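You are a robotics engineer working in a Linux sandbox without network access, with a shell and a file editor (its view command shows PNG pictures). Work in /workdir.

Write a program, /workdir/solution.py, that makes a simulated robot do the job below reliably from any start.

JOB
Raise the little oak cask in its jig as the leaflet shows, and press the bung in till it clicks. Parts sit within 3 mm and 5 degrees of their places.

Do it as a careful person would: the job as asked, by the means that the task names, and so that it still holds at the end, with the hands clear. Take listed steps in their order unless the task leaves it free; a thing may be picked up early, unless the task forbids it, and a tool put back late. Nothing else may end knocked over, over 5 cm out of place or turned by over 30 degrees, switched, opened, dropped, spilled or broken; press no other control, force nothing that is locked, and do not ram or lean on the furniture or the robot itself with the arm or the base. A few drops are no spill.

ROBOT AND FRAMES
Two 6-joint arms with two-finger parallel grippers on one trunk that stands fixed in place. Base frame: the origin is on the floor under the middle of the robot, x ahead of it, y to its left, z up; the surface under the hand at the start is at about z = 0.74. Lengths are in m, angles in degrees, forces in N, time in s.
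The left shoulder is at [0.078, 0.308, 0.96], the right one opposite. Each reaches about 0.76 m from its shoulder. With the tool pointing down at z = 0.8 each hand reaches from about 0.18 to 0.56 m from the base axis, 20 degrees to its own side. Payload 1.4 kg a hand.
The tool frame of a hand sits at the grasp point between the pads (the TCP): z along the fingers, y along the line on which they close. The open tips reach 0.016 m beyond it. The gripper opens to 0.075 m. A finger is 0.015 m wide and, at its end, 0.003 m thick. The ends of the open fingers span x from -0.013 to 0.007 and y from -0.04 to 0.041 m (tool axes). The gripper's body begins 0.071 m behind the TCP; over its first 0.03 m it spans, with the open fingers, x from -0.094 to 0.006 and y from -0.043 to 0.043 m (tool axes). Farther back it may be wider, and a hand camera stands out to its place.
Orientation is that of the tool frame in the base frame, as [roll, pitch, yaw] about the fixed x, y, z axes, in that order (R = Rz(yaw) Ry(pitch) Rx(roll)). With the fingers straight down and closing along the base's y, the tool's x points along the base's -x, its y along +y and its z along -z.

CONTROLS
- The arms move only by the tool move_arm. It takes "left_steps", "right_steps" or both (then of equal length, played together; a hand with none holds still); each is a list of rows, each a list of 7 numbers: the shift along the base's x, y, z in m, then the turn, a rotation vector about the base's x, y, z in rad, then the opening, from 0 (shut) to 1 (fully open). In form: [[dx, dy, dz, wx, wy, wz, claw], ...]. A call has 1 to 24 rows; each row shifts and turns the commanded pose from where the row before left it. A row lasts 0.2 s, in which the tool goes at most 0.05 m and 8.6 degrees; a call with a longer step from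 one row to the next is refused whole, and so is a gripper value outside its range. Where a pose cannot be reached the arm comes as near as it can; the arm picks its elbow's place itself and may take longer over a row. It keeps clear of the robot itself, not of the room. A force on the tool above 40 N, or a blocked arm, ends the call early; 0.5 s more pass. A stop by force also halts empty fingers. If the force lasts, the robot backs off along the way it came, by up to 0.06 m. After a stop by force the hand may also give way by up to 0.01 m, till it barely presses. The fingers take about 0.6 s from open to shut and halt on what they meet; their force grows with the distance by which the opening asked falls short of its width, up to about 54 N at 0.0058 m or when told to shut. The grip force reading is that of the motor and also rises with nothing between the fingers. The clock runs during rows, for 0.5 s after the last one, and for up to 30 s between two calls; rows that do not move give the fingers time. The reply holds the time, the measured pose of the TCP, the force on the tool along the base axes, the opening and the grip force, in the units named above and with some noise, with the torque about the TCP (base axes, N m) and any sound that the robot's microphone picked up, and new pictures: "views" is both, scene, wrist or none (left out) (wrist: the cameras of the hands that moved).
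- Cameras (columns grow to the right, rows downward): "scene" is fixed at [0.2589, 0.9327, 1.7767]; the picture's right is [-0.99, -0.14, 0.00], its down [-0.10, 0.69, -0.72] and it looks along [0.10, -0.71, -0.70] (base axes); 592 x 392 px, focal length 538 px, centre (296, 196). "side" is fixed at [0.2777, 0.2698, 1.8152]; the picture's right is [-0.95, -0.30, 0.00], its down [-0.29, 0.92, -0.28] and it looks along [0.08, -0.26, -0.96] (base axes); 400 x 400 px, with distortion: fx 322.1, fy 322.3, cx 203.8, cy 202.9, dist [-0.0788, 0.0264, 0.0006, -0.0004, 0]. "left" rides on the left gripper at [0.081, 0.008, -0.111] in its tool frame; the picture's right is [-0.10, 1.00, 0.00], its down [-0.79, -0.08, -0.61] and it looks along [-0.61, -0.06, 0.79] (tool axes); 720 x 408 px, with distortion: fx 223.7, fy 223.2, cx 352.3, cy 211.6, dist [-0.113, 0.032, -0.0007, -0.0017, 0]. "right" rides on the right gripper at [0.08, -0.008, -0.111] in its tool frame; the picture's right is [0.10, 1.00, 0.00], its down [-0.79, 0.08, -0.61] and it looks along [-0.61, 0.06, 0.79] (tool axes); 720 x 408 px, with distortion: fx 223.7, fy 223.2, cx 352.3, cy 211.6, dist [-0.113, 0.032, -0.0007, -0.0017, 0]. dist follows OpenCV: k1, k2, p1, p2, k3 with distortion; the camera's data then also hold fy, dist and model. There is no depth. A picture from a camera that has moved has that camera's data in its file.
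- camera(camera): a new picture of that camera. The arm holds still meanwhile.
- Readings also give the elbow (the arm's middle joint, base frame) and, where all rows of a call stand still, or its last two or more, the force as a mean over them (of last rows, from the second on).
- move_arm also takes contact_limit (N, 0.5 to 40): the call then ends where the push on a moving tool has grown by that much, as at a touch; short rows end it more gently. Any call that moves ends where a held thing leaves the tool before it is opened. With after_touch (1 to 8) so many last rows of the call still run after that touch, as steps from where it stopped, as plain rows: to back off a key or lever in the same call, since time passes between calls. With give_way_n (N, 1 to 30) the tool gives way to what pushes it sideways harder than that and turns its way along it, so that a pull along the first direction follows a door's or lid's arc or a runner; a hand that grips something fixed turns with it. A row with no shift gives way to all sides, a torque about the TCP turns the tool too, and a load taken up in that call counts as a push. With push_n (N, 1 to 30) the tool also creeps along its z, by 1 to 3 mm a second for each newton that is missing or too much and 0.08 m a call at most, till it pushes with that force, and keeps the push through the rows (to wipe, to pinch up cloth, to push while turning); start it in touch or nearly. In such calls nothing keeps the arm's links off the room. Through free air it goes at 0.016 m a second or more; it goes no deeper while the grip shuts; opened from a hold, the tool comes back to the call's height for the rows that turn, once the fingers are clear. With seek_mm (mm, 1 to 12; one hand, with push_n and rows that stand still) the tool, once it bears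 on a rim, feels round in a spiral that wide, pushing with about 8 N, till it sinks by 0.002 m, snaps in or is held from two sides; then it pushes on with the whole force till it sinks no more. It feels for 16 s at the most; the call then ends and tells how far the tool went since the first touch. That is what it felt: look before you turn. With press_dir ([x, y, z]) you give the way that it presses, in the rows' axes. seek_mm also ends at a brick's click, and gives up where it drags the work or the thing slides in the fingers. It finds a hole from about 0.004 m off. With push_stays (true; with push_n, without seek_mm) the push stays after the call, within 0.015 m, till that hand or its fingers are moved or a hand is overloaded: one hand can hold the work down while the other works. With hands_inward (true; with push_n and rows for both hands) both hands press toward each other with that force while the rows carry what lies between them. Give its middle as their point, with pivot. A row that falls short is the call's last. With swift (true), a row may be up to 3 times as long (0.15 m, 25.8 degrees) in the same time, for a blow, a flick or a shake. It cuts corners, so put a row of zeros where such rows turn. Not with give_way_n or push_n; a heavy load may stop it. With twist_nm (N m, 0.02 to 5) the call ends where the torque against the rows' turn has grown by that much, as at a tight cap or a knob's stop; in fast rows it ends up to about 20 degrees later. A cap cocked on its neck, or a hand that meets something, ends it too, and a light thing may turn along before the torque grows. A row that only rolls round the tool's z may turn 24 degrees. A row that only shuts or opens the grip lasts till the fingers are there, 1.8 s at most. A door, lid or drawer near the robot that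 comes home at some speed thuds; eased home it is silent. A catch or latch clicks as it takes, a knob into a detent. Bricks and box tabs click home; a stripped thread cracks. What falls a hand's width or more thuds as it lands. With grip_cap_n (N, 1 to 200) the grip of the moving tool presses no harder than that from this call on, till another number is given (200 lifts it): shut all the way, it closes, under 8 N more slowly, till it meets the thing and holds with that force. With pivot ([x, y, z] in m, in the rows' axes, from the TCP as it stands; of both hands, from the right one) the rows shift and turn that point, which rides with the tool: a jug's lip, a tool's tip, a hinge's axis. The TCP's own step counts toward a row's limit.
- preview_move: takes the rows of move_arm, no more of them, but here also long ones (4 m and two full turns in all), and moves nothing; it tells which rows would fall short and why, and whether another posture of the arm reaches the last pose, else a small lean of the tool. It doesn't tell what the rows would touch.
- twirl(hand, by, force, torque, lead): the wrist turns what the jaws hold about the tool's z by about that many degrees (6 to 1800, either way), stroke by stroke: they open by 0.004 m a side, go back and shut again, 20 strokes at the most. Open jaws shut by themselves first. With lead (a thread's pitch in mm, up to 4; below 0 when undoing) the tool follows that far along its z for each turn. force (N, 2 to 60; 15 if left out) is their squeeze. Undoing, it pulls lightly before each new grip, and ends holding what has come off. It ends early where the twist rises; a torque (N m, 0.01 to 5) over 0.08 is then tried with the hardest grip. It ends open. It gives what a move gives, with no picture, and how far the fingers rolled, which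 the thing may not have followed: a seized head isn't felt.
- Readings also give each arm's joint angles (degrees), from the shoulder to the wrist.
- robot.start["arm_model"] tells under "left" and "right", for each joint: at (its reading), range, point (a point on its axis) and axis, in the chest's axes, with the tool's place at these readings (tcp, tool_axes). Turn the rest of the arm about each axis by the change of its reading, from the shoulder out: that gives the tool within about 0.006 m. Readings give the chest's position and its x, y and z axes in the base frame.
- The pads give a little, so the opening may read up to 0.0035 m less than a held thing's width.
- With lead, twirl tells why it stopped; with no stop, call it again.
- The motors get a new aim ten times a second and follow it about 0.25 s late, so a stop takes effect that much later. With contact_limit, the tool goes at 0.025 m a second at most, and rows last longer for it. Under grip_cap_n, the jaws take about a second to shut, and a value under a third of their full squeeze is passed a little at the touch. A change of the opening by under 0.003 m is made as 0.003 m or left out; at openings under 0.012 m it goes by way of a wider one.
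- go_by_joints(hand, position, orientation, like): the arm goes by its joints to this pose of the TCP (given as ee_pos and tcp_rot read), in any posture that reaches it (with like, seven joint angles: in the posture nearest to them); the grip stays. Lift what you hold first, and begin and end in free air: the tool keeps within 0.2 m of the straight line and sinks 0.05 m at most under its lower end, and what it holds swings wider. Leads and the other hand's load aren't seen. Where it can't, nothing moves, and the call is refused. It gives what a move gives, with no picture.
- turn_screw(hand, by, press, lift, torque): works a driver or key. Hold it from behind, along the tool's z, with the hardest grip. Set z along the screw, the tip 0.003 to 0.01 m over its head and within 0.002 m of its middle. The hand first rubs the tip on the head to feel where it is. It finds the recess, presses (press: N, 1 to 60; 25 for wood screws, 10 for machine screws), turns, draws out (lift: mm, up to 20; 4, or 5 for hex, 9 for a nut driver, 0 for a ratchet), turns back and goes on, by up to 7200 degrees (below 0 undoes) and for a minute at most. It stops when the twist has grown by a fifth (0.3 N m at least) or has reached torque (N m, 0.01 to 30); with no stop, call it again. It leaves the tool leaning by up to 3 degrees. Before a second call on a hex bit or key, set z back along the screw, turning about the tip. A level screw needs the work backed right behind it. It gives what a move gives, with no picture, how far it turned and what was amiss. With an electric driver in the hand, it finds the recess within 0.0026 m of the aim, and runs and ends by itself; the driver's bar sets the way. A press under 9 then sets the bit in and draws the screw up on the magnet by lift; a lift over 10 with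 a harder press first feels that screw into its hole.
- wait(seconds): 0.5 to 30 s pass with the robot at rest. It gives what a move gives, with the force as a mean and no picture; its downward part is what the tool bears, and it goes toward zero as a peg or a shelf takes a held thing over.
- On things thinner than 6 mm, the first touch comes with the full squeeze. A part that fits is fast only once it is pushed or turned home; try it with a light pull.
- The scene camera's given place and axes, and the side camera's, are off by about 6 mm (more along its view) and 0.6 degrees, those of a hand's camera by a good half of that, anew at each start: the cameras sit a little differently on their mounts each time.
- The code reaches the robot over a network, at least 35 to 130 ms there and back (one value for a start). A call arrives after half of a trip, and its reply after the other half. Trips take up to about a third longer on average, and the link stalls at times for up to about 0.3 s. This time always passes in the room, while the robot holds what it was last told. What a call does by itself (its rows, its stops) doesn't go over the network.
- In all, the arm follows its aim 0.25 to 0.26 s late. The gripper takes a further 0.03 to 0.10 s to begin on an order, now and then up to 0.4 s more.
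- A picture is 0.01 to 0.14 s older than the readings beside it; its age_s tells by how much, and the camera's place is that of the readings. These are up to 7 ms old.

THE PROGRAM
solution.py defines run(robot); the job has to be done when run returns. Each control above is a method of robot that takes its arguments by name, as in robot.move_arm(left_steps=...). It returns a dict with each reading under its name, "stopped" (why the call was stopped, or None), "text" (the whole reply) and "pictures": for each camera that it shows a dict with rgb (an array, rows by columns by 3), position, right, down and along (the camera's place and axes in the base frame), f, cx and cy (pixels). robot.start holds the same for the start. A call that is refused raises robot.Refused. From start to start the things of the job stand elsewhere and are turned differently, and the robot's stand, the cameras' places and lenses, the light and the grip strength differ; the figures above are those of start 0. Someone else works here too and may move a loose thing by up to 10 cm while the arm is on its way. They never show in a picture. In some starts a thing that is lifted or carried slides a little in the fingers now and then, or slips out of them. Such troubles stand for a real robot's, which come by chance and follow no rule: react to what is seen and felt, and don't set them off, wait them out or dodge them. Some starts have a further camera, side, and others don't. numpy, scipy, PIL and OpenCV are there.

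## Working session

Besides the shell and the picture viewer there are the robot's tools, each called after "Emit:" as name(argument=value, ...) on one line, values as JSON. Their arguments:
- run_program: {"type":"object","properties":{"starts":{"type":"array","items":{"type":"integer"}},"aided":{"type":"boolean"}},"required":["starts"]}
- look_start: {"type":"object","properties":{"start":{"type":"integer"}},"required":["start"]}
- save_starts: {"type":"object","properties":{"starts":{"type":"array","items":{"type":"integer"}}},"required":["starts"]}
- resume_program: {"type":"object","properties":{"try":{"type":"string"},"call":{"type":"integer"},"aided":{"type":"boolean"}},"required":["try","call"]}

Start 0 reads:
time_s: 0.0
left_ee_pos: [0.2921, 0.4213, 0.9773]
left_tcp_rot: [179.7, -0.3, -179.6]
left_ft_force: [0.4, -0.5, -0.1]
left_wrist_torque: [0.02, -0.02, 0.0]
left_width: 0.075
left_grip_force: 0.1
left_joint angles: [-23.6, 6.5, 0.0, 98.4, 75.2, 90.4, -23.2]
left_elbow: [0.106, 0.3199, 1.2221]
right_ee_pos: [0.3151, -0.2376, 1.0215]
right_tcp_rot: [179.2, 0.2, -179.8]
right_ft_force: [0.1, 0.1, -0.2]
right_wrist_torque: [0.01, -0.05, -0.02]
right_width: 0.075
right_grip_force: 0.1
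right_joint angles: [11.5, 7.7, 0.0, 86.8, 85.1, 89.3, 11.3]
right_elbow: [0.1141, -0.2889, 1.2221]
chest position: [-0.0, -0.0, 0.96]
chest axes: [[1.0, -0.0004, 0.0], [0.0004, 1.0, 0.0], [0.0, 0.0, 1.0]]
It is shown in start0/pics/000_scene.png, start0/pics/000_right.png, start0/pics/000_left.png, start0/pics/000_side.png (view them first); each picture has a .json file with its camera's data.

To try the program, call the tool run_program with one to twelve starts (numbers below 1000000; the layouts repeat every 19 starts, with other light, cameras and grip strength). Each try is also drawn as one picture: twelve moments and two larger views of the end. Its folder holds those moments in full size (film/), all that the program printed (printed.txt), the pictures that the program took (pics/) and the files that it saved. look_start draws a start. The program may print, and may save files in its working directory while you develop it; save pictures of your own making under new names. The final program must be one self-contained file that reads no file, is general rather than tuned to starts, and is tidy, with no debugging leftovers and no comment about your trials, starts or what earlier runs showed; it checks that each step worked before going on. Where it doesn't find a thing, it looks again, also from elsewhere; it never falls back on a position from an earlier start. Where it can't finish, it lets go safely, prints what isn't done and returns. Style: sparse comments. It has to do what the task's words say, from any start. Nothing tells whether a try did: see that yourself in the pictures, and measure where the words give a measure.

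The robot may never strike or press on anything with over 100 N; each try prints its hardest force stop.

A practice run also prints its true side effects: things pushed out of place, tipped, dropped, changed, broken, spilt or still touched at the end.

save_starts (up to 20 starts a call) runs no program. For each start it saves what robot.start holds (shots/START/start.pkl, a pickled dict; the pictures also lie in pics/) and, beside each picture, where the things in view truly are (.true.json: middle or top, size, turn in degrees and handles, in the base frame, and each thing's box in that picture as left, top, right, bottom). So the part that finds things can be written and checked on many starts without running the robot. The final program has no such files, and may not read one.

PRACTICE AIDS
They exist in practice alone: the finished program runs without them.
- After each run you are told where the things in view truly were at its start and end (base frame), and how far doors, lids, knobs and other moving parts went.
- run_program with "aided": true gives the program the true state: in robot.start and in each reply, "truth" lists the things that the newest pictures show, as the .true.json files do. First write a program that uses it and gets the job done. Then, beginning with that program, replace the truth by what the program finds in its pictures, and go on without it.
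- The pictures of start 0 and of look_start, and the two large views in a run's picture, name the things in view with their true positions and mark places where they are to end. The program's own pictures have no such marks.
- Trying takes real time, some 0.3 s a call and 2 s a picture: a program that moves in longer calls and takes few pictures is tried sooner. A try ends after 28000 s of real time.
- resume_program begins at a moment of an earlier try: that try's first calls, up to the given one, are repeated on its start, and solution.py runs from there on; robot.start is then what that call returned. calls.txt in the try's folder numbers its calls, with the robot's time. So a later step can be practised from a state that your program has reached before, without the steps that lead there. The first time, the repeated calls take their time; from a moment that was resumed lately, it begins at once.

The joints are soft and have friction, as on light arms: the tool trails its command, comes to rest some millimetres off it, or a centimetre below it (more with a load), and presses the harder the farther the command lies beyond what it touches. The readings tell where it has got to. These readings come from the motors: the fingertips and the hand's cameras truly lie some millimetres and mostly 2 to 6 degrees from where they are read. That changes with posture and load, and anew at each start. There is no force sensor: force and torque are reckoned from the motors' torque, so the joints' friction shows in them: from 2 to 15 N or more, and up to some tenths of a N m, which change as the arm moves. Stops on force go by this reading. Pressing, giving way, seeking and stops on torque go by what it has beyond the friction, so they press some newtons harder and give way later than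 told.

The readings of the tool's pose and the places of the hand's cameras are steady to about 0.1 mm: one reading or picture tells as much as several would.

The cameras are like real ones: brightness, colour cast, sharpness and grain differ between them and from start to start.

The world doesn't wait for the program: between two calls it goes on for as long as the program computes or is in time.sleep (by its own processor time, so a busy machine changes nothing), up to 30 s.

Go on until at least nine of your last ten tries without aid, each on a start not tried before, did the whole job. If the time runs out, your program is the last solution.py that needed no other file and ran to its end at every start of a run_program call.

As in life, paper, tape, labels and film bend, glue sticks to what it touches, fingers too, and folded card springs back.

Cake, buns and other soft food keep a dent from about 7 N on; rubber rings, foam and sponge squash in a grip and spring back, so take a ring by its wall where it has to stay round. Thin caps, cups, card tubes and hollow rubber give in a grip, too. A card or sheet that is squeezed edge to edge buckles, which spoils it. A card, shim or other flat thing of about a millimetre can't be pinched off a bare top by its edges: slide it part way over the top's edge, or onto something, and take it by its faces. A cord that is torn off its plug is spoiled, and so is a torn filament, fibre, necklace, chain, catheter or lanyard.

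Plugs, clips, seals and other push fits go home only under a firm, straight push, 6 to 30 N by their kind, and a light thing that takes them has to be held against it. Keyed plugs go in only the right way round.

```bash
cd /workdir; ls -laR . | head -60; nproc; free -g; python3 -V; pip list 2>/dev/null | head -50
```

```text
.:
total 16
drwxr-xr-x  4 agent agent 4096 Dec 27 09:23 .
drwxr-xr-x 22 root  root  4096 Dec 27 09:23 ..
drwxr-xr-x  2 agent agent 4096 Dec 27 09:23 pics
drwxr-xr-x  3 agent agent 4096 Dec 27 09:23 start0

./pics:
total 8
drwxr-xr-x 2 agent agent 4096 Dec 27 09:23 .
drwxr-xr-x 4 agent agent 4096 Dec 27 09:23 ..

./start0:
total 12
drwxr-xr-x 3 agent agent 4096 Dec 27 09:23 .
drwxr-xr-x 4 agent agent 4096 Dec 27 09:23 ..
drwxr-xr-x 2 agent agent 4096 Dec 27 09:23 pics

./start0/pics:
total 1476
drwxr-xr-x 2 agent agent   4096 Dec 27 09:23 .
drwxr-xr-x 3 agent agent   4096 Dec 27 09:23 ..
-rw-r--r-- 1 agent agent    275 Jan  1  1970 000_left.json
-rw-r--r-- 1 agent agent 381360 Jan  1  1970 000_left.png
-rw-r--r-- 1 agent agent    277 Jan  1  1970 000_right.json
-rw-r--r-- 1 agent agent 456108 Jan  1  1970 000_right.png
-rw-r--r-- 1 agent agent    199 Jan  1  1970 000_scene.json
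-rw-r--r-- 1 agent agent 378714 Jan  1  1970 000_scene.png
-rw-r--r-- 1 agent agent    275 Jan  1  1970 000_side.json
-rw-r--r-- 1 agent agent 258912 Jan  1  1970 000_side.png
2
               total        used        free      shared  buff/cache   available
Mem:               3           0           3           0           0           3
Swap:              0           0           0
Python 3.13.15
```

View /workdir/start0/pics/000_scene.png

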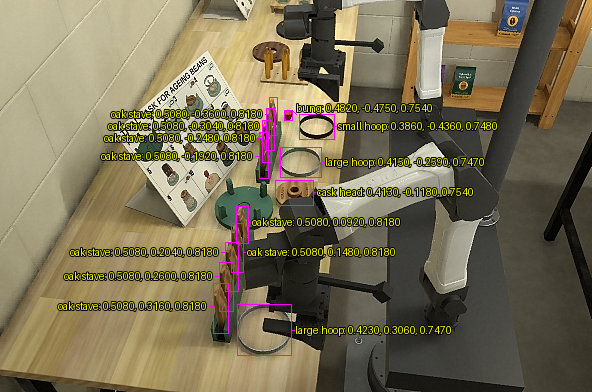

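View /workdir/start0/pics/000_right.png

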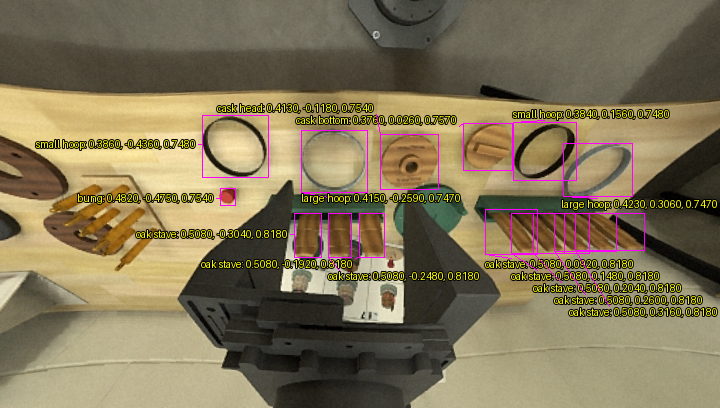

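View /workdir/start0/pics/000_left.png

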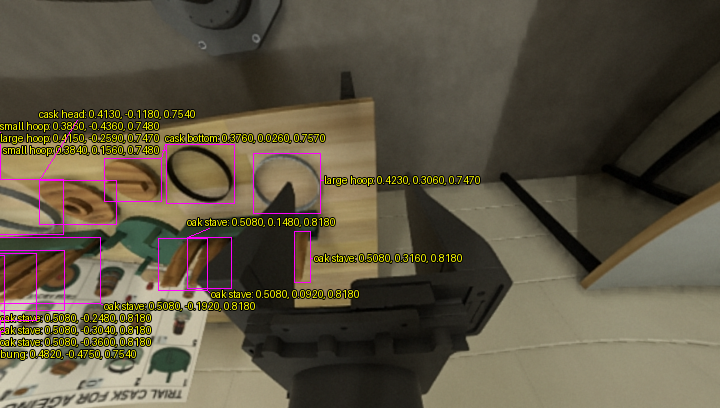

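View /workdir/start0/pics/000_side.png

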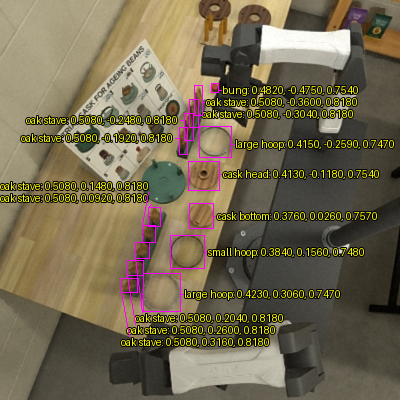

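Emit:
save_starts(starts=[0,1,2,3,4,5,6,7,8,9,10,11,12,13,14,15,16,17,18])

```text
shots/0: start.pkl, pics/000_scene.true.json, pics/000_right.true.json, pics/000_left.true.json, pics/000_side.true.json
shots/1: start.pkl, pics/000_scene.true.json, pics/000_right.true.json, pics/000_left.true.json, pics/000_side.true.json
shots/2: start.pkl, pics/000_scene.true.json, pics/000_right.true.json, pics/000_left.true.json, pics/000_side.true.json
shots/3: start.pkl, pics/000_scene.true.json, pics/000_right.true.json, pics/000_left.true.json, pics/000_side.true.json
shots/4: start.pkl, pics/000_scene.true.json, pics/000_right.true.json, pics/000_left.true.json, pics/000_side.true.json
shots/5: start.pkl, pics/000_scene.true.json, pics/000_right.true.json, pics/000_left.true.json, pics/000_side.true.json
shots/6: start.pkl, pics/000_scene.true.json, pics/000_right.true.json, pics/000_left.true.json, pics/000_side.true.json
shots/7: start.pkl, pics/000_scene.true.json, pics/000_right.true.json, pics/000_left.true.json, pics/000_side.true.json
shots/8: start.pkl, pics/000_scene.true.json, pics/000_right.true.json, pics/000_left.true.json, pics/000_side.true.json
shots/9: start.pkl, pics/000_scene.true.json, pics/000_right.true.json, pics/000_left.true.json, pics/000_side.true.json
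shots/10: start.pkl, pics/000_scene.true.json, pics/000_right.true.json, pics/000_left.true.json, pics/000_side.true.json
shots/11: start.pkl, pics/000_scene.true.json, pics/000_right.true.json, pics/000_left.true.json, pics/000_side.true.json
shots/12: start.pkl, pics/000_scene.true.json, pics/000_right.true.json, pics/000_left.true.json, pics/000_side.true.json
shots/13: start.pkl, pics/000_scene.true.json, pics/000_right.true.json, pics/000_left.true.json, pics/000_side.true.json
shots/14: start.pkl, pics/000_scene.true.json, pics/000_right.true.json, pics/000_left.true.json, pics/000_side.true.json
shots/15: start.pkl, pics/000_scene.true.json, pics/000_right.true.json, pics/000_left.true.json, pics/000_side.true.json
shots/16: start.pkl, pics/000_scene.true.json, pics/000_right.true.json, pics/000_left.true.json, pics/000_side.true.json
shots/17: start.pkl, pics/000_scene.true.json, pics/000_right.true.json, pics/000_left.true.json, pics/000_side.true.json
shots/18: start.pkl, pics/000_scene.true.json, pics/000_right.true.json, pics/000_left.true.json, pics/000_side.true.json
```

```bash
cd /workdir; cat start0/pics/*.json; python3 -c "import numpy, scipy, PIL, cv2; print(numpy.__version__, scipy.__version__, PIL.__version__, cv2.__version__)"; python3 -c "import matplotlib" ; python3 -c "import mujoco"
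```

```text
{"position": [0.2119, 0.4287, 1.0882], "right": [0.0913, 0.9958, 0.0072], "down": [0.7886, -0.0767, 0.6101], "along": [0.6081, -0.05, -0.7923], "f": 223.7, "cx": 352.3, "cy": 211.6, "fy": 223.2, "dist": [-0.113, 0.032, -0.0007, -0.0017, 0], "model": "radial", "age_s": 0.046}{"position": [0.2337, -0.2468, 1.1328], "right": [-0.1006, 0.9948, 0.0146], "down": [0.7829, 0.0701, 0.6182], "along": [0.6139, 0.0735, -0.7859], "f": 223.7, "cx": 352.3, "cy": 211.6, "fy": 223.2, "dist": [-0.113, 0.032, -0.0007, -0.0017, 0], "model": "radial", "age_s": 0.018}{"position": [0.2589, 0.9327, 1.7767], "right": [-0.9904, -0.1384, 0.0], "down": [-0.0964, 0.6895, -0.7178], "along": [0.0994, -0.7109, -0.6962], "f": 538.5, "cx": 296.0, "cy": 196.0, "age_s": 0.026}{"position": [0.2777, 0.2698, 1.8152], "right": [-0.9528, -0.3038, 0.0], "down": [-0.2919, 0.9156, -0.2766], "along": [0.084, -0.2636, -0.961], "f": 322.1, "cx": 203.8, "cy": 202.9, "fy": 322.3, "dist": [-0.0788, 0.0264, 0.0006, -0.0004, 0], "model": "radial", "age_s": 0.04}2.3.5 1.16.1 12.3.0 4.12.0Traceback (most recent call last):
  File "<string>", line 1, in <module>
    import matplotlib
ModuleNotFoundError: No module named 'matplotlib'
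```

```bash
cd /workdir; ls shots/0 shots/0/pics; cat shots/0/pics/000_scene.true.json; echo; cat shots/0/pics/000_side.true.json; python3 -c "
import pickle
s=pickle.load(open('shots/0/start.pkl','rb'))
for k,v in s.items():
    if k=='pictures':
        for c,p in v.items(): print(c,{a:(b if a!='rgb' else b.shape) for a,b in p.items()})
    else: print(k,repr(v))
"
```

```text
shots/0:
pics
start.pkl

shots/0/pics:
000_left.json
000_left.png
000_left.true.json
000_right.json
000_right.png
000_right.true.json
000_scene.json
000_scene.png
000_scene.true.json
000_side.json
000_side.png
000_side.true.json
{"time_s": 0.0, "things": [{"name": "small hoop", "centre": [0.384, 0.156, 0.748], "size": [0.108, 0.108, 0.016], "yaw": -76.0, "tilt": 0, "foot_top_z": [0.74, 0.756]}, {"name": "large hoop", "centre": [0.415, -0.259, 0.747], "size": [0.118, 0.118, 0.014], "yaw": -96.0, "tilt": 0, "foot_top_z": [0.74, 0.754], "box": [280, 147, 321, 177]}, {"name": "large hoop", "centre": [0.423, 0.306, 0.747], "size": [0.118, 0.118, 0.014], "yaw": -89.0, "tilt": 0, "foot_top_z": [0.74, 0.754], "box": [237, 304, 291, 355]}, {"name": "small hoop", "centre": [0.386, -0.436, 0.748], "size": [0.108, 0.108, 0.016], "yaw": -91.0, "tilt": 0, "foot_top_z": [0.74, 0.756], "box": [299, 114, 334, 139]}, {"name": "cask bottom", "centre": [0.376, 0.026, 0.757], "size": [0.084, 0.084, 0.034], "yaw": -98.0, "tilt": 0, "foot_top_z": [0.74, 0.774]}, {"name": "oak stave", "centre": [0.508, 0.092, 0.818], "size": [0.041, 0.019, 0.14], "yaw": -90.0, "tilt": 0, "foot_top_z": [0.748, 0.888], "box": [236, 206, 248, 243]}, {"name": "oak stave", "centre": [0.508, 0.148, 0.818], "size": [0.041, 0.019, 0.14], "yaw": -90.0, "tilt": 0, "foot_top_z": [0.748, 0.888], "box": [231, 223, 243, 272]}, {"name": "oak stave",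 "centre": [0.508, 0.204, 0.818], "size": [0.041, 0.019, 0.14], "yaw": -90.0, "tilt": 0, "foot_top_z": [0.748, 0.888], "box": [225, 242, 238, 291]}, {"name": "oak stave", "centre": [0.508, 0.26, 0.818], "size": [0.041, 0.019, 0.14], "yaw": -90.0, "tilt": 0, "foot_top_z": [0.748, 0.888], "box": [219, 262, 233, 311]}, {"name": "oak stave", "centre": [0.508, 0.316, 0.818], "size": [0.041, 0.019, 0.14], "yaw": -90.0, "tilt": 0, "foot_top_z": [0.748, 0.888], "box": [213, 283, 228, 333]}, {"name": "oak stave", "centre": [0.508, -0.192, 0.818], "size": [0.041, 0.019, 0.14], "yaw": -90.0, "tilt": 0, "foot_top_z": [0.748, 0.888], "box": [259, 132, 268, 178]}, {"name": "oak stave", "centre": [0.508, -0.248, 0.818], "size": [0.041, 0.019, 0.14], "yaw": -90.0, "tilt": 0, "foot_top_z": [0.748, 0.888], "box": [262, 120, 271, 162]}, {"name": "oak stave", "centre": [0.508, -0.304, 0.818], "size": [0.041, 0.019, 0.14], "yaw": -90.0, "tilt": 0, "foot_top_z": [0.748, 0.888], "box": [266, 108, 274, 150]}, {"name": "oak stave", "centre": [0.508, -0.36, 0.818], "size": [0.041, 0.019, 0.14], "yaw": -90.0, "tilt": 0, "foot_top_z": [0.748, 0.888], "box": [269, 97, 277, 135]}, {"name": "cask head", "centre": [0.413, -0.118, 0.754], "size": [0.105, 0.105, 0.029], "yaw": -84.0, "tilt": 0, "foot_top_z": [0.74, 0.769], "box": [275, 180, 313, 205]}, {"name": "bung", "centre": [0.482, -0.475, 0.754], "size": [0.028, 0.028, 0.028], "yaw": -58.0, "tilt": 0, "foot_top_z": [0.74, 0.768], "box": [284, 110, 292, 120]}]}
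{"time_s": 0.0, "things": [{"name": "small hoop", "centre": [0.384, 0.156, 0.748], "size": [0.108, 0.108, 0.016], "yaw": -76.0, "tilt": 0, "foot_top_z": [0.74, 0.756], "box": [170, 235, 204, 268]}, {"name": "large hoop", "centre": [0.415, -0.259, 0.747], "size": [0.118, 0.118, 0.014], "yaw": -96.0, "tilt": 0, "foot_top_z": [0.74, 0.754], "box": [199, 126, 231, 157]}, {"name": "large hoop", "centre": [0.423, 0.306, 0.747], "size": [0.118, 0.118, 0.014], "yaw": -89.0, "tilt": 0, "foot_top_z": [0.74, 0.754], "box": [143, 273, 180, 311]}, {"name": "small hoop", "centre": [0.386, -0.436, 0.748], "size": [0.108, 0.108, 0.016], "yaw": -91.0, "tilt": 0, "foot_top_z": [0.74, 0.756]}, {"name": "cask bottom", "centre": [0.376, 0.026, 0.757], "size": [0.084, 0.084, 0.034], "yaw": -98.0, "tilt": 0, "foot_top_z": [0.74, 0.774], "box": [189, 203, 213, 228]}, {"name": "oak stave", "centre": [0.508, 0.092, 0.818], "size": [0.041, 0.019, 0.14], "yaw": -90.0, "tilt": 0, "foot_top_z": [0.748, 0.888], "box": [148, 207, 160, 226]}, {"name": "oak stave", "centre": [0.508, 0.148, 0.818], "size": [0.041, 0.019, 0.14], "yaw": -90.0, "tilt": 0, "foot_top_z": [0.748, 0.888], "box": [142, 225, 155, 242]}, {"name": "oak stave", "centre": [0.508, 0.204, 0.818], "size": [0.041, 0.019, 0.14], "yaw": -90.0, "tilt": 0, "foot_top_z": [0.748, 0.888], "box": [135, 242, 149, 258]}, {"name": "oak stave", "centre": [0.508, 0.26, 0.818], "size": [0.041, 0.019, 0.14], "yaw": -90.0, "tilt": 0, "foot_top_z": [0.748, 0.888], "box": [127, 260, 143, 275]}, {"name": "oak stave", "centre": [0.508, 0.316, 0.818], "size": [0.041, 0.019, 0.14], "yaw": -90.0, "tilt": 0, "foot_top_z": [0.748, 0.888], "box": [121, 278, 137, 292]}, {"name": "oak stave", "centre": [0.508, -0.192, 0.818], "size": [0.041, 0.019, 0.14], "yaw": -90.0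, "tilt": 0, "foot_top_z": [0.748, 0.888], "box": [179, 127, 187, 154]}, {"name": "oak stave", "centre": [0.508, -0.248, 0.818], "size": [0.041, 0.019, 0.14], "yaw": -90.0, "tilt": 0, "foot_top_z": [0.748, 0.888], "box": [184, 113, 193, 140]}, {"name": "oak stave", "centre": [0.508, -0.304, 0.818], "size": [0.041, 0.019, 0.14], "yaw": -90.0, "tilt": 0, "foot_top_z": [0.748, 0.888], "box": [189, 99, 198, 127]}, {"name": "oak stave", "centre": [0.508, -0.36, 0.818], "size": [0.041, 0.019, 0.14], "yaw": -90.0, "tilt": 0, "foot_top_z": [0.748, 0.888], "box": [194, 85, 202, 115]}, {"name": "cask head", "centre": [0.413, -0.118, 0.754], "size": [0.105, 0.105, 0.029], "yaw": -84.0, "tilt": 0, "foot_top_z": [0.74, 0.769], "box": [188, 161, 219, 190]}, {"name": "bung", "centre": [0.482, -0.475, 0.754], "size": [0.028, 0.028, 0.028], "yaw": -58.0, "tilt": 0, "foot_top_z": [0.74, 0.768], "box": [211, 83, 218, 92]}]}stopped None
text 'time_s: 0.0\nleft_ee_pos: [0.2921, 0.4213, 0.9773]\nleft_tcp_rot: [179.7, -0.3, -179.6]\nleft_ft_force: [0.4, -0.5, -0.1]\nleft_wrist_torque: [0.02, -0.02, 0.0]\nleft_width: 0.075\nleft_grip_force: 0.1\nleft_joint angles: [-23.6, 6.5, 0.0, 98.4, 75.2, 90.4, -23.2]\nleft_elbow: [0.106, 0.3199, 1.2221]\nright_ee_pos: [0.3151, -0.2376, 1.0215]\nright_tcp_rot: [179.2, 0.2, -179.8]\nright_ft_force: [0.1, 0.1, -0.2]\nright_wrist_torque: [0.01, -0.05, -0.02]\nright_width: 0.075\nright_grip_force: 0.1\nright_joint angles: [11.5, 7.7, 0.0, 86.8, 85.1, 89.3, 11.3]\nright_elbow: [0.1141, -0.2889, 1.2221]\nchest position: [-0.0, -0.0, 0.96]\nchest axes: [[1.0, -0.0004, 0.0], [0.0004, 1.0, 0.0], [0.0, 0.0, 1.0]]'
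time_s 0.0
left_ee_pos [0.2921, 0.4213, 0.9773]
left_tcp_rot [179.7, -0.3, -179.6]
left_ft_force [0.4, -0.5, -0.1]
left_wrist_torque [0.02, -0.02, 0.0]
left_width 0.075
left_grip_force 0.1
left_joint angles [-23.6, 6.5, 0.0, 98.4, 75.2, 90.4, -23.2]
left_elbow [0.106, 0.3199, 1.2221]
right_ee_pos [0.3151, -0.2376, 1.0215]
right_tcp_rot [179.2, 0.2, -179.8]
right_ft_force [0.1, 0.1, -0.2]
right_wrist_torque [0.01, -0.05, -0.02]
right_width 0.075
right_grip_force 0.1
right_joint angles [11.5, 7.7, 0.0, 86.8, 85.1, 89.3, 11.3]
right_elbow [0.1141, -0.2889, 1.2221]
chest position [-0.0, -0.0, 0.96]
chest axes [[1.0, -0.0004, 0.0], [0.0004, 1.0, 0.0], [0.0, 0.0, 1.0]]
scene {'position': array([0.2589, 0.9327, 1.7767]), 'right': array([-0.9904, -0.1384,  0.    ]), 'down': array([-0.0964,  0.6895, -0.7178]), 'along': array([ 0.0994, -0.7109, -0.6962]), 'f': 538.5, 'cx': 296.0, 'cy': 196.0, 'age_s': 0.026, 'rgb': (392, 592, 3)}
right {'position': array([ 0.2337, -0.2468,  1.1328]), 'right': array([-0.1006,  0.9948,  0.0146]), 'down': array([0.7829, 0.0701, 0.6182]), 'along': array([ 0.6139,  0.0735, -0.7859]), 'f': 223.7, 'cx': 352.3, 'cy': 211.6, 'fy': 223.2, 'dist': array([-0.113 ,  0.032 , -0.0007, -0.0017,  0.    ]), 'model': 'radial', 'age_s': 0.018, 'rgb': (408, 720, 3)}
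left {'position': array([0.2119, 0.4287, 1.0882]), 'right': array([0.0913, 0.9958, 0.0072]), 'down': array([ 0.7886, -0.0767,  0.6101]), 'along': array([ 0.6081, -0.05  , -0.7923]), 'f': 223.7, 'cx': 352.3, 'cy': 211.6, 'fy': 223.2, 'dist': array([-0.113 ,  0.032 , -0.0007, -0.0017,  0.    ]), 'model': 'radial', 'age_s': 0.046, 'rgb': (408, 720, 3)}
side {'position': array([0.2777, 0.2698, 1.8152]), 'right': array([-0.9528, -0.3038,  0.    ]), 'down': array([-0.2919,  0.9156, -0.2766]), 'along': array([ 0.084 , -0.2636, -0.961 ]), 'f': 322.1, 'cx': 203.8, 'cy': 202.9, 'fy': 322.3, 'dist': array([-0.0788,  0.0264,  0.0006, -0.0004,  0.    ]), 'model': 'radial', 'age_s': 0.04, 'rgb': (400, 400, 3)}
arm_model {'left': {'at': [-23.59, 6.46, 0.0, 98.39, 75.25, 90.41, -23.2], 'range': [[-148.0, 173.0], [-88.0, 118.0], [0.0, 0.0], [2.0, 175.0], [-88.0, 88.0], [2.0, 178.0], [-118.0, 118.0]], 'point': [[0.06, 0.3, -0.0409], [0.0783, 0.308, 0.0], [0.0783, 0.308, 0.0], [0.1056, 0.3199, 0.2623], [0.3367, 0.4208, 0.2575], [0.3728, 0.4366, 0.1834], [0.3364, 0.421, 0.1482]], 'axis': [[0.0, 0.0, -1.0], [-0.4002, 0.9164, 0.0], [0.0, 0.0, 0.0], [-0.4002, 0.9164, 0.0], [-0.4002, 0.9164, 0.0], [0.9164, 0.4002, -0.0018], [0.0045, -0.0059, 1.0]], 'slides': [False, False, False, False, False, False, False], 'tcp': [0.2918, 0.4215, 0.0174], 'tool_axes': [[-1.0, -0.0068, 0.0045], [-0.0068, 1.0, 0.0059], [-0.0045, 0.0059, -1.0]]}, 'right': {'at': [11.48, 7.68, 0.0, 86.85, 85.12, 89.28, 11.29], 'range': [[-148.0, 173.0], [-88.0, 118.0], [0.0, 0.0], [2.0, 175.0], [-88.0, 88.0], [2.0, 178.0], [-118.0, 118.0]], 'point': [[0.06, -0.3, -0.0409], [0.0796, -0.296, 0.0], [0.0796, -0.296, 0.0], [0.1142, -0.289, 0.2616], [0.3582, -0.2394, 0.3021], [0.3973, -0.2315, 0.2283], [0.3587, -0.2389, 0.1928]], 'axis':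 [[0.0, 0.0, 1.0], [-0.1991, 0.98, 0.0], [0.0, 0.0, 0.0], [-0.1991, 0.98, 0.0], [-0.1991, 0.98, 0.0], [-0.98, -0.1991, -0.0061], [0.0035, 0.0136, -0.9999]], 'slides': [False, False, False, False, False, False, False], 'tcp': [0.3152, -0.2372, 0.0616], 'tool_axes': [[-1.0, -0.0034, -0.0036], [-0.0035, 0.9999, 0.0136], [0.0035, 0.0136, -0.9999]]}}
```

```bash
cd /workdir; mkdir -p v; python3 -c "
import pickle, json, numpy as np, cv2
for i in range(19):
    s=pickle.load(open(f'shots/{i}/start.pkl','rb'))
    print(i, list(s['pictures']), s['left_ee_pos'], s['right_ee_pos'], s['chest position'], s['chest axes'][0], s['pictures']['scene']['position'], s['pictures']['scene']['f'], s['pictures']['scene']['rgb'].shape, s['pictures']['left']['rgb'].shape, s['pictures']['left']['f'])
    th={}
    import glob
    t=json.load(open(f'shots/{i}/pics/000_scene.true.json'))['things']
    print('   ', [(x['name'][:9], *x['centre'][:2], x['yaw']) for x in t if x['name']!='oak stave'])
    print('   ', [(*x['centre'], x['yaw']) for x in t if x['name']=='oak stave'])
ims=[]
for i in range(19):
    s=pickle.load(open(f'shots/{i}/start.pkl','rb'))
    ims.append(cv2.resize(s['pictures']['scene']['rgb'],(592,392)))
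ims.append(ims[0]*0)
for k in range(0,20,6):
    g=(ims[k:k+6]+[ims[0]*0]*6)[:6]
    cv2.imwrite(f'v/scenes{k}.png', np.vstack([np.hstack(g[:3]),np.hstack(g[3:])])[...,::-1])
s=pickle.load(open(f'shots/0/start.pkl','rb'))
cv2.imwrite('v/a.png', cv2.resize(s['pictures']['scene']['rgb'][40:360,100:380],None,fx=4,fy=4,interpolation=cv2.INTER_CUBIC)[...,::-1])
"
```

```text
0 ['scene', 'right', 'left', 'side'] [0.2921, 0.4213, 0.9773] [0.3151, -0.2376, 1.0215] [-0.0, -0.0, 0.96] [1.0, -0.0004, 0.0] [0.2589 0.9327 1.7767] 538.5 (392, 592, 3) (408, 720, 3) 223.7
    [('small hoo', 0.384, 0.156, -76.0), ('large hoo', 0.415, -0.259, -96.0), ('large hoo', 0.423, 0.306, -89.0), ('small hoo', 0.386, -0.436, -91.0), ('cask bott', 0.376, 0.026, -98.0), ('cask head', 0.413, -0.118, -84.0), ('bung', 0.482, -0.475, -58.0)]
    [(0.508, 0.092, 0.818, -90.0), (0.508, 0.148, 0.818, -90.0), (0.508, 0.204, 0.818, -90.0), (0.508, 0.26, 0.818, -90.0), (0.508, 0.316, 0.818, -90.0), (0.508, -0.192, 0.818, -90.0), (0.508, -0.248, 0.818, -90.0), (0.508, -0.304, 0.818, -90.0), (0.508, -0.36, 0.818, -90.0)]
1 ['scene', 'right', 'left', 'side'] [0.3175, 0.1068, 0.9807] [0.2331, -0.5003, 0.9782] [0.0001, -0.0001, 0.96] [1.0, -0.0004, 0.0] [ 0.217  -1.0586  1.8361] 533.4 (392, 592, 3) (408, 720, 3) 223.7
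    [('small hoo', 0.401, 0.142, -89.0), ('large hoo', 0.409, -0.262, -91.0), ('large hoo', 0.391, 0.283, -88.0), ('small hoo', 0.412, -0.411, -88.0), ('cask bott', 0.419, 0.017, -98.0), ('cask head', 0.377, -0.11, -78.0), ('bung', 0.509, -0.461, -101.0)]
    [(0.508, 0.092, 0.818, -90.0), (0.508, 0.148, 0.818, -90.0), (0.508, 0.204, 0.818, -90.0), (0.508, 0.26, 0.818, -90.0), (0.508, 0.316, 0.818, -90.0), (0.508, -0.192, 0.818, -90.0), (0.508, -0.248, 0.818, -90.0), (0.508, -0.304, 0.818, -90.0), (0.508, -0.36, 0.818, -90.0)]
2 ['scene', 'right', 'left', 'side'] [0.2881, 0.4239, 0.9789] [0.3288, -0.217, 0.9806] [-0.0001, -0.0001, 0.9601] [1.0, -0.0004, 0.0] [0.6311 1.2549 1.998 ] 538.5 (392, 592, 3) (408, 720, 3) 223.7
    [('small hoo', 0.39, 0.142, -85.0), ('large hoo', 0.413, -0.252, -96.0), ('large hoo', 0.384, 0.313, -79.0), ('small hoo', 0.378, -0.415, -97.0), ('cask bott', 0.378, 0.025, -89.0), ('cask head', 0.399, -0.112, -85.0), ('bung', 0.487, -0.412, -103.0)]
    [(0.508, 0.092, 0.818, -90.0), (0.508, 0.148, 0.818, -90.0), (0.508, 0.204, 0.818, -90.0), (0.508, 0.26, 0.818, -90.0), (0.508, 0.316, 0.818, -90.0), (0.508, -0.192, 0.818, -90.0), (0.508, -0.248, 0.818, -90.0), (0.508, -0.304, 0.818, -90.0), (0.508, -0.36, 0.818, -90.0)]
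3 ['scene', 'right', 'left', 'side'] [0.2878, 0.4244, 0.9775] [0.2875, -0.1673, 1.022] [0.0002, -0.0002, 0.96] [1.0, -0.0004, 0.0] [ 0.8129 -0.6942  1.4921] 367.2 (392, 592, 3) (408, 720, 3) 223.7
    [('small hoo', 0.41, 0.145, -92.0), ('large hoo', 0.382, -0.25, -89.0), ('large hoo', 0.421, 0.335, -93.0), ('small hoo', 0.382, -0.393, -103.0), ('cask bott', 0.402, 0.03, -89.0), ('cask head', 0.401, -0.101, -94.0), ('bung', 0.591, -0.471, -57.0)]
    [(0.508, 0.092, 0.818, -90.0), (0.508, 0.148, 0.818, -90.0), (0.508, 0.204, 0.818, -90.0), (0.508, 0.26, 0.818, -90.0), (0.508, 0.316, 0.818, -90.0), (0.508, -0.192, 0.818, -90.0), (0.508, -0.248, 0.818, -90.0), (0.508, -0.304, 0.818, -90.0), (0.508, -0.36, 0.818, -90.0)]
4 ['scene', 'right', 'left', 'side'] [0.2882, 0.4259, 0.9773] [0.2896, -0.1647, 0.9796] [0.0001, 0.0001, 0.96] [1.0, -0.0004, 0.0] [0.8435 0.7287 1.4424] 482.7 (392, 592, 3) (408, 720, 3) 223.7
    [('small hoo', 0.392, 0.148, -85.0), ('large hoo', 0.413, -0.262, -89.0), ('large hoo', 0.402, 0.294, -80.0), ('small hoo', 0.423, -0.421, -93.0), ('cask bott', 0.399, 0.022, -91.0), ('cask head', 0.376, -0.107, -85.0), ('bung', 0.631, -0.431, -104.0)]
    [(0.508, 0.092, 0.818, -90.0), (0.508, 0.148, 0.818, -90.0), (0.508, 0.204, 0.818, -90.0), (0.508, 0.26, 0.818, -90.0), (0.508, 0.316, 0.818, -90.0), (0.508, -0.192, 0.818, -90.0), (0.508, -0.248, 0.818, -90.0), (0.508, -0.304, 0.818, -90.0), (0.508, -0.36, 0.818, -90.0)]
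5 ['scene', 'right', 'left', 'side'] [0.2839, 0.426, 1.0] [0.321, -0.229, 0.9802] [-0.0, -0.0001, 0.96] [1.0, -0.0004, 0.0] [0.7425 1.2112 2.1129] 538.5 (392, 592, 3) (408, 720, 3) 223.7
    [('small hoo', 0.415, 0.14, -97.0), ('large hoo', 0.408, -0.242, -90.0), ('large hoo', 0.381, 0.295, -98.0), ('small hoo', 0.376, -0.389, -92.0), ('cask bott', 0.393, 0.021, -87.0), ('cask head', 0.369, -0.108, -90.0), ('bung', 0.481, -0.413, -107.0)]
    [(0.508, 0.092, 0.818, -90.0), (0.508, 0.148, 0.818, -90.0), (0.508, 0.204, 0.818, -90.0), (0.508, 0.26, 0.818, -90.0), (0.508, 0.316, 0.818, -90.0), (0.508, -0.192, 0.818, -90.0), (0.508, -0.248, 0.818, -90.0), (0.508, -0.304, 0.818, -90.0), (0.508, -0.36, 0.818, -90.0)]
6 ['scene', 'right', 'left', 'side'] [0.2892, 0.4246, 0.9762] [0.233, -0.5, 0.9779] [-0.0001, -0.0, 0.96] [1.0, -0.0004, 0.0] [-0.7645  0.9571  1.7969] 538.5 (392, 592, 3) (408, 720, 3) 223.7
    [('small hoo', 0.418, 0.153, -95.0), ('large hoo', 0.416, -0.256, -92.0), ('large hoo', 0.418, 0.288, -90.0), ('small hoo', 0.396, -0.433, -111.0), ('cask bott', 0.399, 0.025, -95.0), ('cask head', 0.38, -0.107, -85.0), ('bung', 0.507, -0.443, -112.0)]
    [(0.508, 0.092, 0.818, -90.0), (0.508, 0.148, 0.818, -90.0), (0.508, 0.204, 0.818, -90.0), (0.508, 0.26, 0.818, -90.0), (0.508, 0.316, 0.818, -90.0), (0.508, -0.192, 0.818, -90.0), (0.508, -0.248, 0.818, -90.0), (0.508, -0.304, 0.818, -90.0), (0.508, -0.36, 0.818, -90.0)]
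7 ['scene', 'right', 'left', 'side'] [0.2851, 0.4245, 0.9782] [0.3136, -0.2403, 0.9799] [0.0, 0.0, 0.9601] [1.0, -0.0004, 0.0] [-0.718  -0.8883  2.0219] 538.5 (392, 592, 3) (408, 720, 3) 223.7
    [('small hoo', 0.416, 0.178, -89.0), ('large hoo', 0.373, -0.261, -90.0), ('large hoo', 0.395, 0.323, -90.0), ('small hoo', 0.385, -0.417, -70.0), ('cask bott', 0.437, 0.06, -94.0), ('cask head', 0.424, -0.12, -90.0), ('bung', 0.523, -0.454, -72.0)]
    [(0.508, 0.092, 0.818, -90.0), (0.508, 0.148, 0.818, -90.0), (0.508, 0.204, 0.818, -90.0), (0.508, 0.26, 0.818, -90.0), (0.508, 0.316, 0.818, -90.0), (0.508, -0.192, 0.818, -90.0), (0.508, -0.248, 0.818, -90.0), (0.508, -0.304, 0.818, -90.0), (0.508, -0.36, 0.818, -90.0)]
8 ['scene', 'right', 'left', 'side'] [0.285, 0.4238, 0.979] [0.282, -0.178, 1.0138] [-0.0001, 0.0, 0.9603] [1.0, -0.0004, 0.0] [0.0768 0.44   1.6872] 383.1 (392, 592, 3) (408, 720, 3) 223.7
    [('small hoo', 0.398, 0.167, -97.0), ('large hoo', 0.394, -0.239, -94.0), ('large hoo', 0.395, 0.339, -96.0), ('small hoo', 0.404, -0.379, -89.0), ('cask bott', 0.436, 0.021, -85.0), ('cask head', 0.396, -0.101, -82.0), ('bung', 0.521, -0.479, -76.0)]
    [(0.508, 0.092, 0.818, -90.0), (0.508, 0.148, 0.818, -90.0), (0.508, 0.204, 0.818, -90.0), (0.508, 0.26, 0.818, -90.0), (0.508, 0.316, 0.818, -90.0), (0.508, -0.192, 0.818, -90.0), (0.508, -0.248, 0.818, -90.0), (0.508, -0.304, 0.818, -90.0), (0.508, -0.36, 0.818, -90.0)]
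9 ['scene', 'right', 'left', 'side'] [0.2899, 0.4214, 1.0053] [0.3409, -0.2021, 0.9801] [-0.0001, -0.0001, 0.96] [1.0, -0.0004, 0.0] [ 0.8552 -0.6948  1.5011] 392.8 (392, 592, 3) (408, 720, 3) 223.7
    [('small hoo', 0.423, 0.141, -84.0), ('large hoo', 0.41, -0.257, -89.0), ('large hoo', 0.403, 0.316, -108.0), ('small hoo', 0.378, -0.44, -85.0), ('cask bott', 0.373, 0.02, -89.0), ('cask head', 0.424, -0.121, -90.0), ('bung', 0.49, -0.464, -100.0)]
    [(0.508, 0.092, 0.818, -90.0), (0.508, 0.148, 0.818, -90.0), (0.508, 0.204, 0.818, -90.0), (0.508, 0.26, 0.818, -90.0), (0.508, 0.316, 0.818, -90.0), (0.508, -0.192, 0.818, -90.0), (0.508, -0.248, 0.818, -90.0), (0.508, -0.304, 0.818, -90.0), (0.508, -0.36, 0.818, -90.0)]
10 ['scene', 'right', 'left', 'side'] [0.2852, 0.4277, 0.978] [0.3373, -0.2031, 0.9802] [0.0, -0.0002, 0.96] [1.0, -0.0004, 0.0] [ 0.8277 -0.4617  1.7578] 359.2 (392, 592, 3) (408, 720, 3) 223.7
    [('small hoo', 0.386, 0.148, -88.0), ('large hoo', 0.378, -0.252, -90.0), ('large hoo', 0.406, 0.324, -78.0), ('small hoo', 0.402, -0.388, -89.0), ('cask bott', 0.418, 0.031, -90.0), ('cask head', 0.377, -0.104, -84.0), ('bung', 0.521, -0.416, -96.0)]
    [(0.508, 0.092, 0.818, -90.0), (0.508, 0.148, 0.818, -90.0), (0.508, 0.204, 0.818, -90.0), (0.508, 0.26, 0.818, -90.0), (0.508, 0.316, 0.818, -90.0), (0.508, -0.192, 0.818, -90.0), (0.508, -0.248, 0.818, -90.0), (0.508, -0.304, 0.818, -90.0), (0.508, -0.36, 0.818, -90.0)]
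11 ['scene', 'right', 'left', 'side'] [0.2867, 0.4292, 0.9781] [0.236, -0.4928, 0.9774] [-0.0001, 0.0, 0.96] [1.0, -0.0004, 0.0] [ 0.1472 -0.5554  1.6975] 371.7 (392, 592, 3) (408, 720, 3) 223.7
    [('small hoo', 0.369, 0.142, -88.0), ('large hoo', 0.41, -0.251, -97.0), ('large hoo', 0.397, 0.298, -88.0), ('small hoo', 0.409, -0.425, -109.0), ('cask bott', 0.429, 0.014, -99.0), ('cask head', 0.391, -0.11, -93.0), ('bung', 0.563, -0.369, -70.0)]
    [(0.508, 0.092, 0.818, -90.0), (0.508, 0.148, 0.818, -90.0), (0.508, 0.204, 0.818, -90.0), (0.508, 0.26, 0.818, -90.0), (0.508, 0.316, 0.818, -90.0), (0.508, -0.192, 0.818, -90.0), (0.508, -0.248, 0.818, -90.0), (0.508, -0.304, 0.818, -90.0), (0.508, -0.36, 0.818, -90.0)]
12 ['scene', 'right', 'left', 'side'] [0.3148, 0.1038, 0.9808] [0.3106, -0.2437, 1.0016] [0.0, 0.0001, 0.9599] [1.0, -0.0004, 0.0] [0.8596 0.5489 1.431 ] 438.0 (392, 592, 3) (408, 720, 3) 223.7
    [('small hoo', 0.426, 0.154, -91.0), ('large hoo', 0.395, -0.259, -88.0), ('large hoo', 0.385, 0.292, -100.0), ('small hoo', 0.383, -0.414, -79.0), ('cask bott', 0.409, 0.015, -67.0), ('cask head', 0.383, -0.122, -90.0), ('bung', 0.595, -0.442, -89.0)]
    [(0.508, 0.092, 0.818, -90.0), (0.508, 0.148, 0.818, -90.0), (0.508, 0.204, 0.818, -90.0), (0.508, 0.26, 0.818, -90.0), (0.508, 0.316, 0.818, -90.0), (0.508, -0.192, 0.818, -90.0), (0.508, -0.248, 0.818, -90.0), (0.508, -0.304, 0.818, -90.0), (0.508, -0.36, 0.818, -90.0)]
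13 ['scene', 'right', 'left', 'side'] [0.2857, 0.4214, 0.9762] [0.3109, -0.2425, 0.98] [0.0, -0.0001, 0.9602] [1.0, -0.0004, 0.0] [0.7942 0.4631 1.6783] 422.9 (392, 592, 3) (408, 720, 3) 223.7
    [('small hoo', 0.393, 0.171, -95.0), ('large hoo', 0.406, -0.252, -97.0), ('large hoo', 0.388, 0.315, -79.0), ('small hoo', 0.411, -0.451, -111.0), ('cask bott', 0.424, 0.036, -115.0), ('cask head', 0.378, -0.108, -84.0), ('bung', 0.541, -0.464, -92.0)]
    [(0.508, 0.092, 0.818, -90.0), (0.508, 0.148, 0.818, -90.0), (0.508, 0.204, 0.818, -90.0), (0.508, 0.26, 0.818, -90.0), (0.508, 0.316, 0.818, -90.0), (0.508, -0.192, 0.818, -90.0), (0.508, -0.248, 0.818, -90.0), (0.508, -0.304, 0.818, -90.0), (0.508, -0.36, 0.818, -90.0)]
14 ['scene', 'right', 'left', 'side'] [0.2876, 0.4226, 0.9778] [0.2888, -0.1649, 0.9796] [0.0001, 0.0001, 0.96] [1.0, -0.0004, 0.0] [ 0.4489 -0.8027  1.4671] 360.3 (392, 592, 3) (408, 720, 3) 223.7
    [('small hoo', 0.39, 0.143, -78.0), ('large hoo', 0.395, -0.261, -94.0), ('large hoo', 0.387, 0.342, -92.0), ('small hoo', 0.417, -0.431, -101.0), ('cask bott', 0.383, 0.019, -89.0), ('cask head', 0.386, -0.094, -91.0), ('bung', 0.516, -0.446, -115.0)]
    [(0.508, 0.092, 0.818, -90.0), (0.508, 0.148, 0.818, -90.0), (0.508, 0.204, 0.818, -90.0), (0.508, 0.26, 0.818, -90.0), (0.508, 0.316, 0.818, -90.0), (0.508, -0.192, 0.818, -90.0), (0.508, -0.248, 0.818, -90.0), (0.508, -0.304, 0.818, -90.0), (0.508, -0.36, 0.818, -90.0)]
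15 ['scene', 'right', 'left', 'side'] [0.2869, 0.4202, 0.9771] [0.3064, -0.2491, 0.9797] [0.0001, 0.0, 0.9601] [1.0, -0.0004, 0.0] [ 0.711  -0.5204  1.654 ] 359.0 (392, 592, 3) (408, 720, 3) 223.7
    [('small hoo', 0.368, 0.131, -90.0), ('large hoo', 0.398, -0.25, -90.0), ('large hoo', 0.401, 0.293, -93.0), ('small hoo', 0.406, -0.427, -81.0), ('cask bott', 0.433, 0.012, -94.0), ('cask head', 0.409, -0.113, -100.0), ('bung', 0.534, -0.457, -91.0)]
    [(0.508, 0.092, 0.818, -90.0), (0.508, 0.148, 0.818, -90.0), (0.508, 0.204, 0.818, -90.0), (0.508, 0.26, 0.818, -90.0), (0.508, 0.316, 0.818, -90.0), (0.508, -0.192, 0.818, -90.0), (0.508, -0.248, 0.818, -90.0), (0.508, -0.304, 0.818, -90.0), (0.508, -0.36, 0.818, -90.0)]
16 ['scene', 'right', 'left', 'side'] [0.2862, 0.4226, 0.9773] [0.2782, -0.1846, 1.0314] [-0.0, 0.0, 0.9599] [1.0, -0.0004, 0.0] [0.3102 0.5223 1.6782] 421.7 (392, 592, 3) (408, 720, 3) 223.7
    [('small hoo', 0.407, 0.151, -81.0), ('large hoo', 0.415, -0.249, -87.0), ('large hoo', 0.401, 0.306, -82.0), ('small hoo', 0.386, -0.4, -110.0), ('cask bott', 0.419, 0.018, -95.0), ('cask head', 0.414, -0.105, -78.0), ('bung', 0.502, -0.473, -112.0)]
    [(0.508, 0.092, 0.818, -90.0), (0.508, 0.148, 0.818, -90.0), (0.508, 0.204, 0.818, -90.0), (0.508, 0.26, 0.818, -90.0), (0.508, 0.316, 0.818, -90.0), (0.508, -0.192, 0.818, -90.0), (0.508, -0.248, 0.818, -90.0), (0.508, -0.304, 0.818, -90.0), (0.508, -0.36, 0.818, -90.0)]
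17 ['scene', 'right', 'left', 'side'] [0.2836, 0.4301, 1.001] [0.2398, -0.4949, 0.9786] [0.0001, -0.0, 0.96] [1.0, -0.0004, 0.0] [ 0.3394 -1.0618  1.7952] 503.1 (392, 592, 3) (408, 720, 3) 223.7
    [('small hoo', 0.415, 0.154, -79.0), ('large hoo', 0.38, -0.252, -83.0), ('large hoo', 0.405, 0.315, -106.0), ('small hoo', 0.404, -0.429, -98.0), ('cask bott', 0.373, 0.03, -89.0), ('cask head', 0.423, -0.107, -81.0), ('bung', 0.554, -0.337, -82.0)]
    [(0.508, 0.092, 0.818, -90.0), (0.508, 0.148, 0.818, -90.0), (0.508, 0.204, 0.818, -90.0), (0.508, 0.26, 0.818, -90.0), (0.508, 0.316, 0.818, -90.0), (0.508, -0.192, 0.818, -90.0), (0.508, -0.248, 0.818, -90.0), (0.508, -0.304, 0.818, -90.0), (0.508, -0.36, 0.818, -90.0)]
18 ['scene', 'right', 'left', 'side'] [0.289, 0.4238, 0.9772] [0.3078, -0.2455, 0.9798] [0.0, 0.0001, 0.96] [1.0, -0.0004, 0.0] [0.3424 0.5529 1.6656] 426.0 (392, 592, 3) (408, 720, 3) 223.7
    [('small hoo', 0.399, 0.152, -85.0), ('large hoo', 0.407, -0.263, -91.0), ('large hoo', 0.399, 0.323, -72.0), ('small hoo', 0.406, -0.418, -65.0), ('cask bott', 0.431, 0.005, -78.0), ('cask head', 0.378, -0.119, -85.0), ('bung', 0.551, -0.473, -130.0)]
    [(0.508, 0.092, 0.818, -90.0), (0.508, 0.148, 0.818, -90.0), (0.508, 0.204, 0.818, -90.0), (0.508, 0.26, 0.818, -90.0), (0.508, 0.316, 0.818, -90.0), (0.508, -0.192, 0.818, -90.0), (0.508, -0.248, 0.818, -90.0), (0.508, -0.304, 0.818, -90.0), (0.508, -0.36, 0.818, -90.0)]
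```

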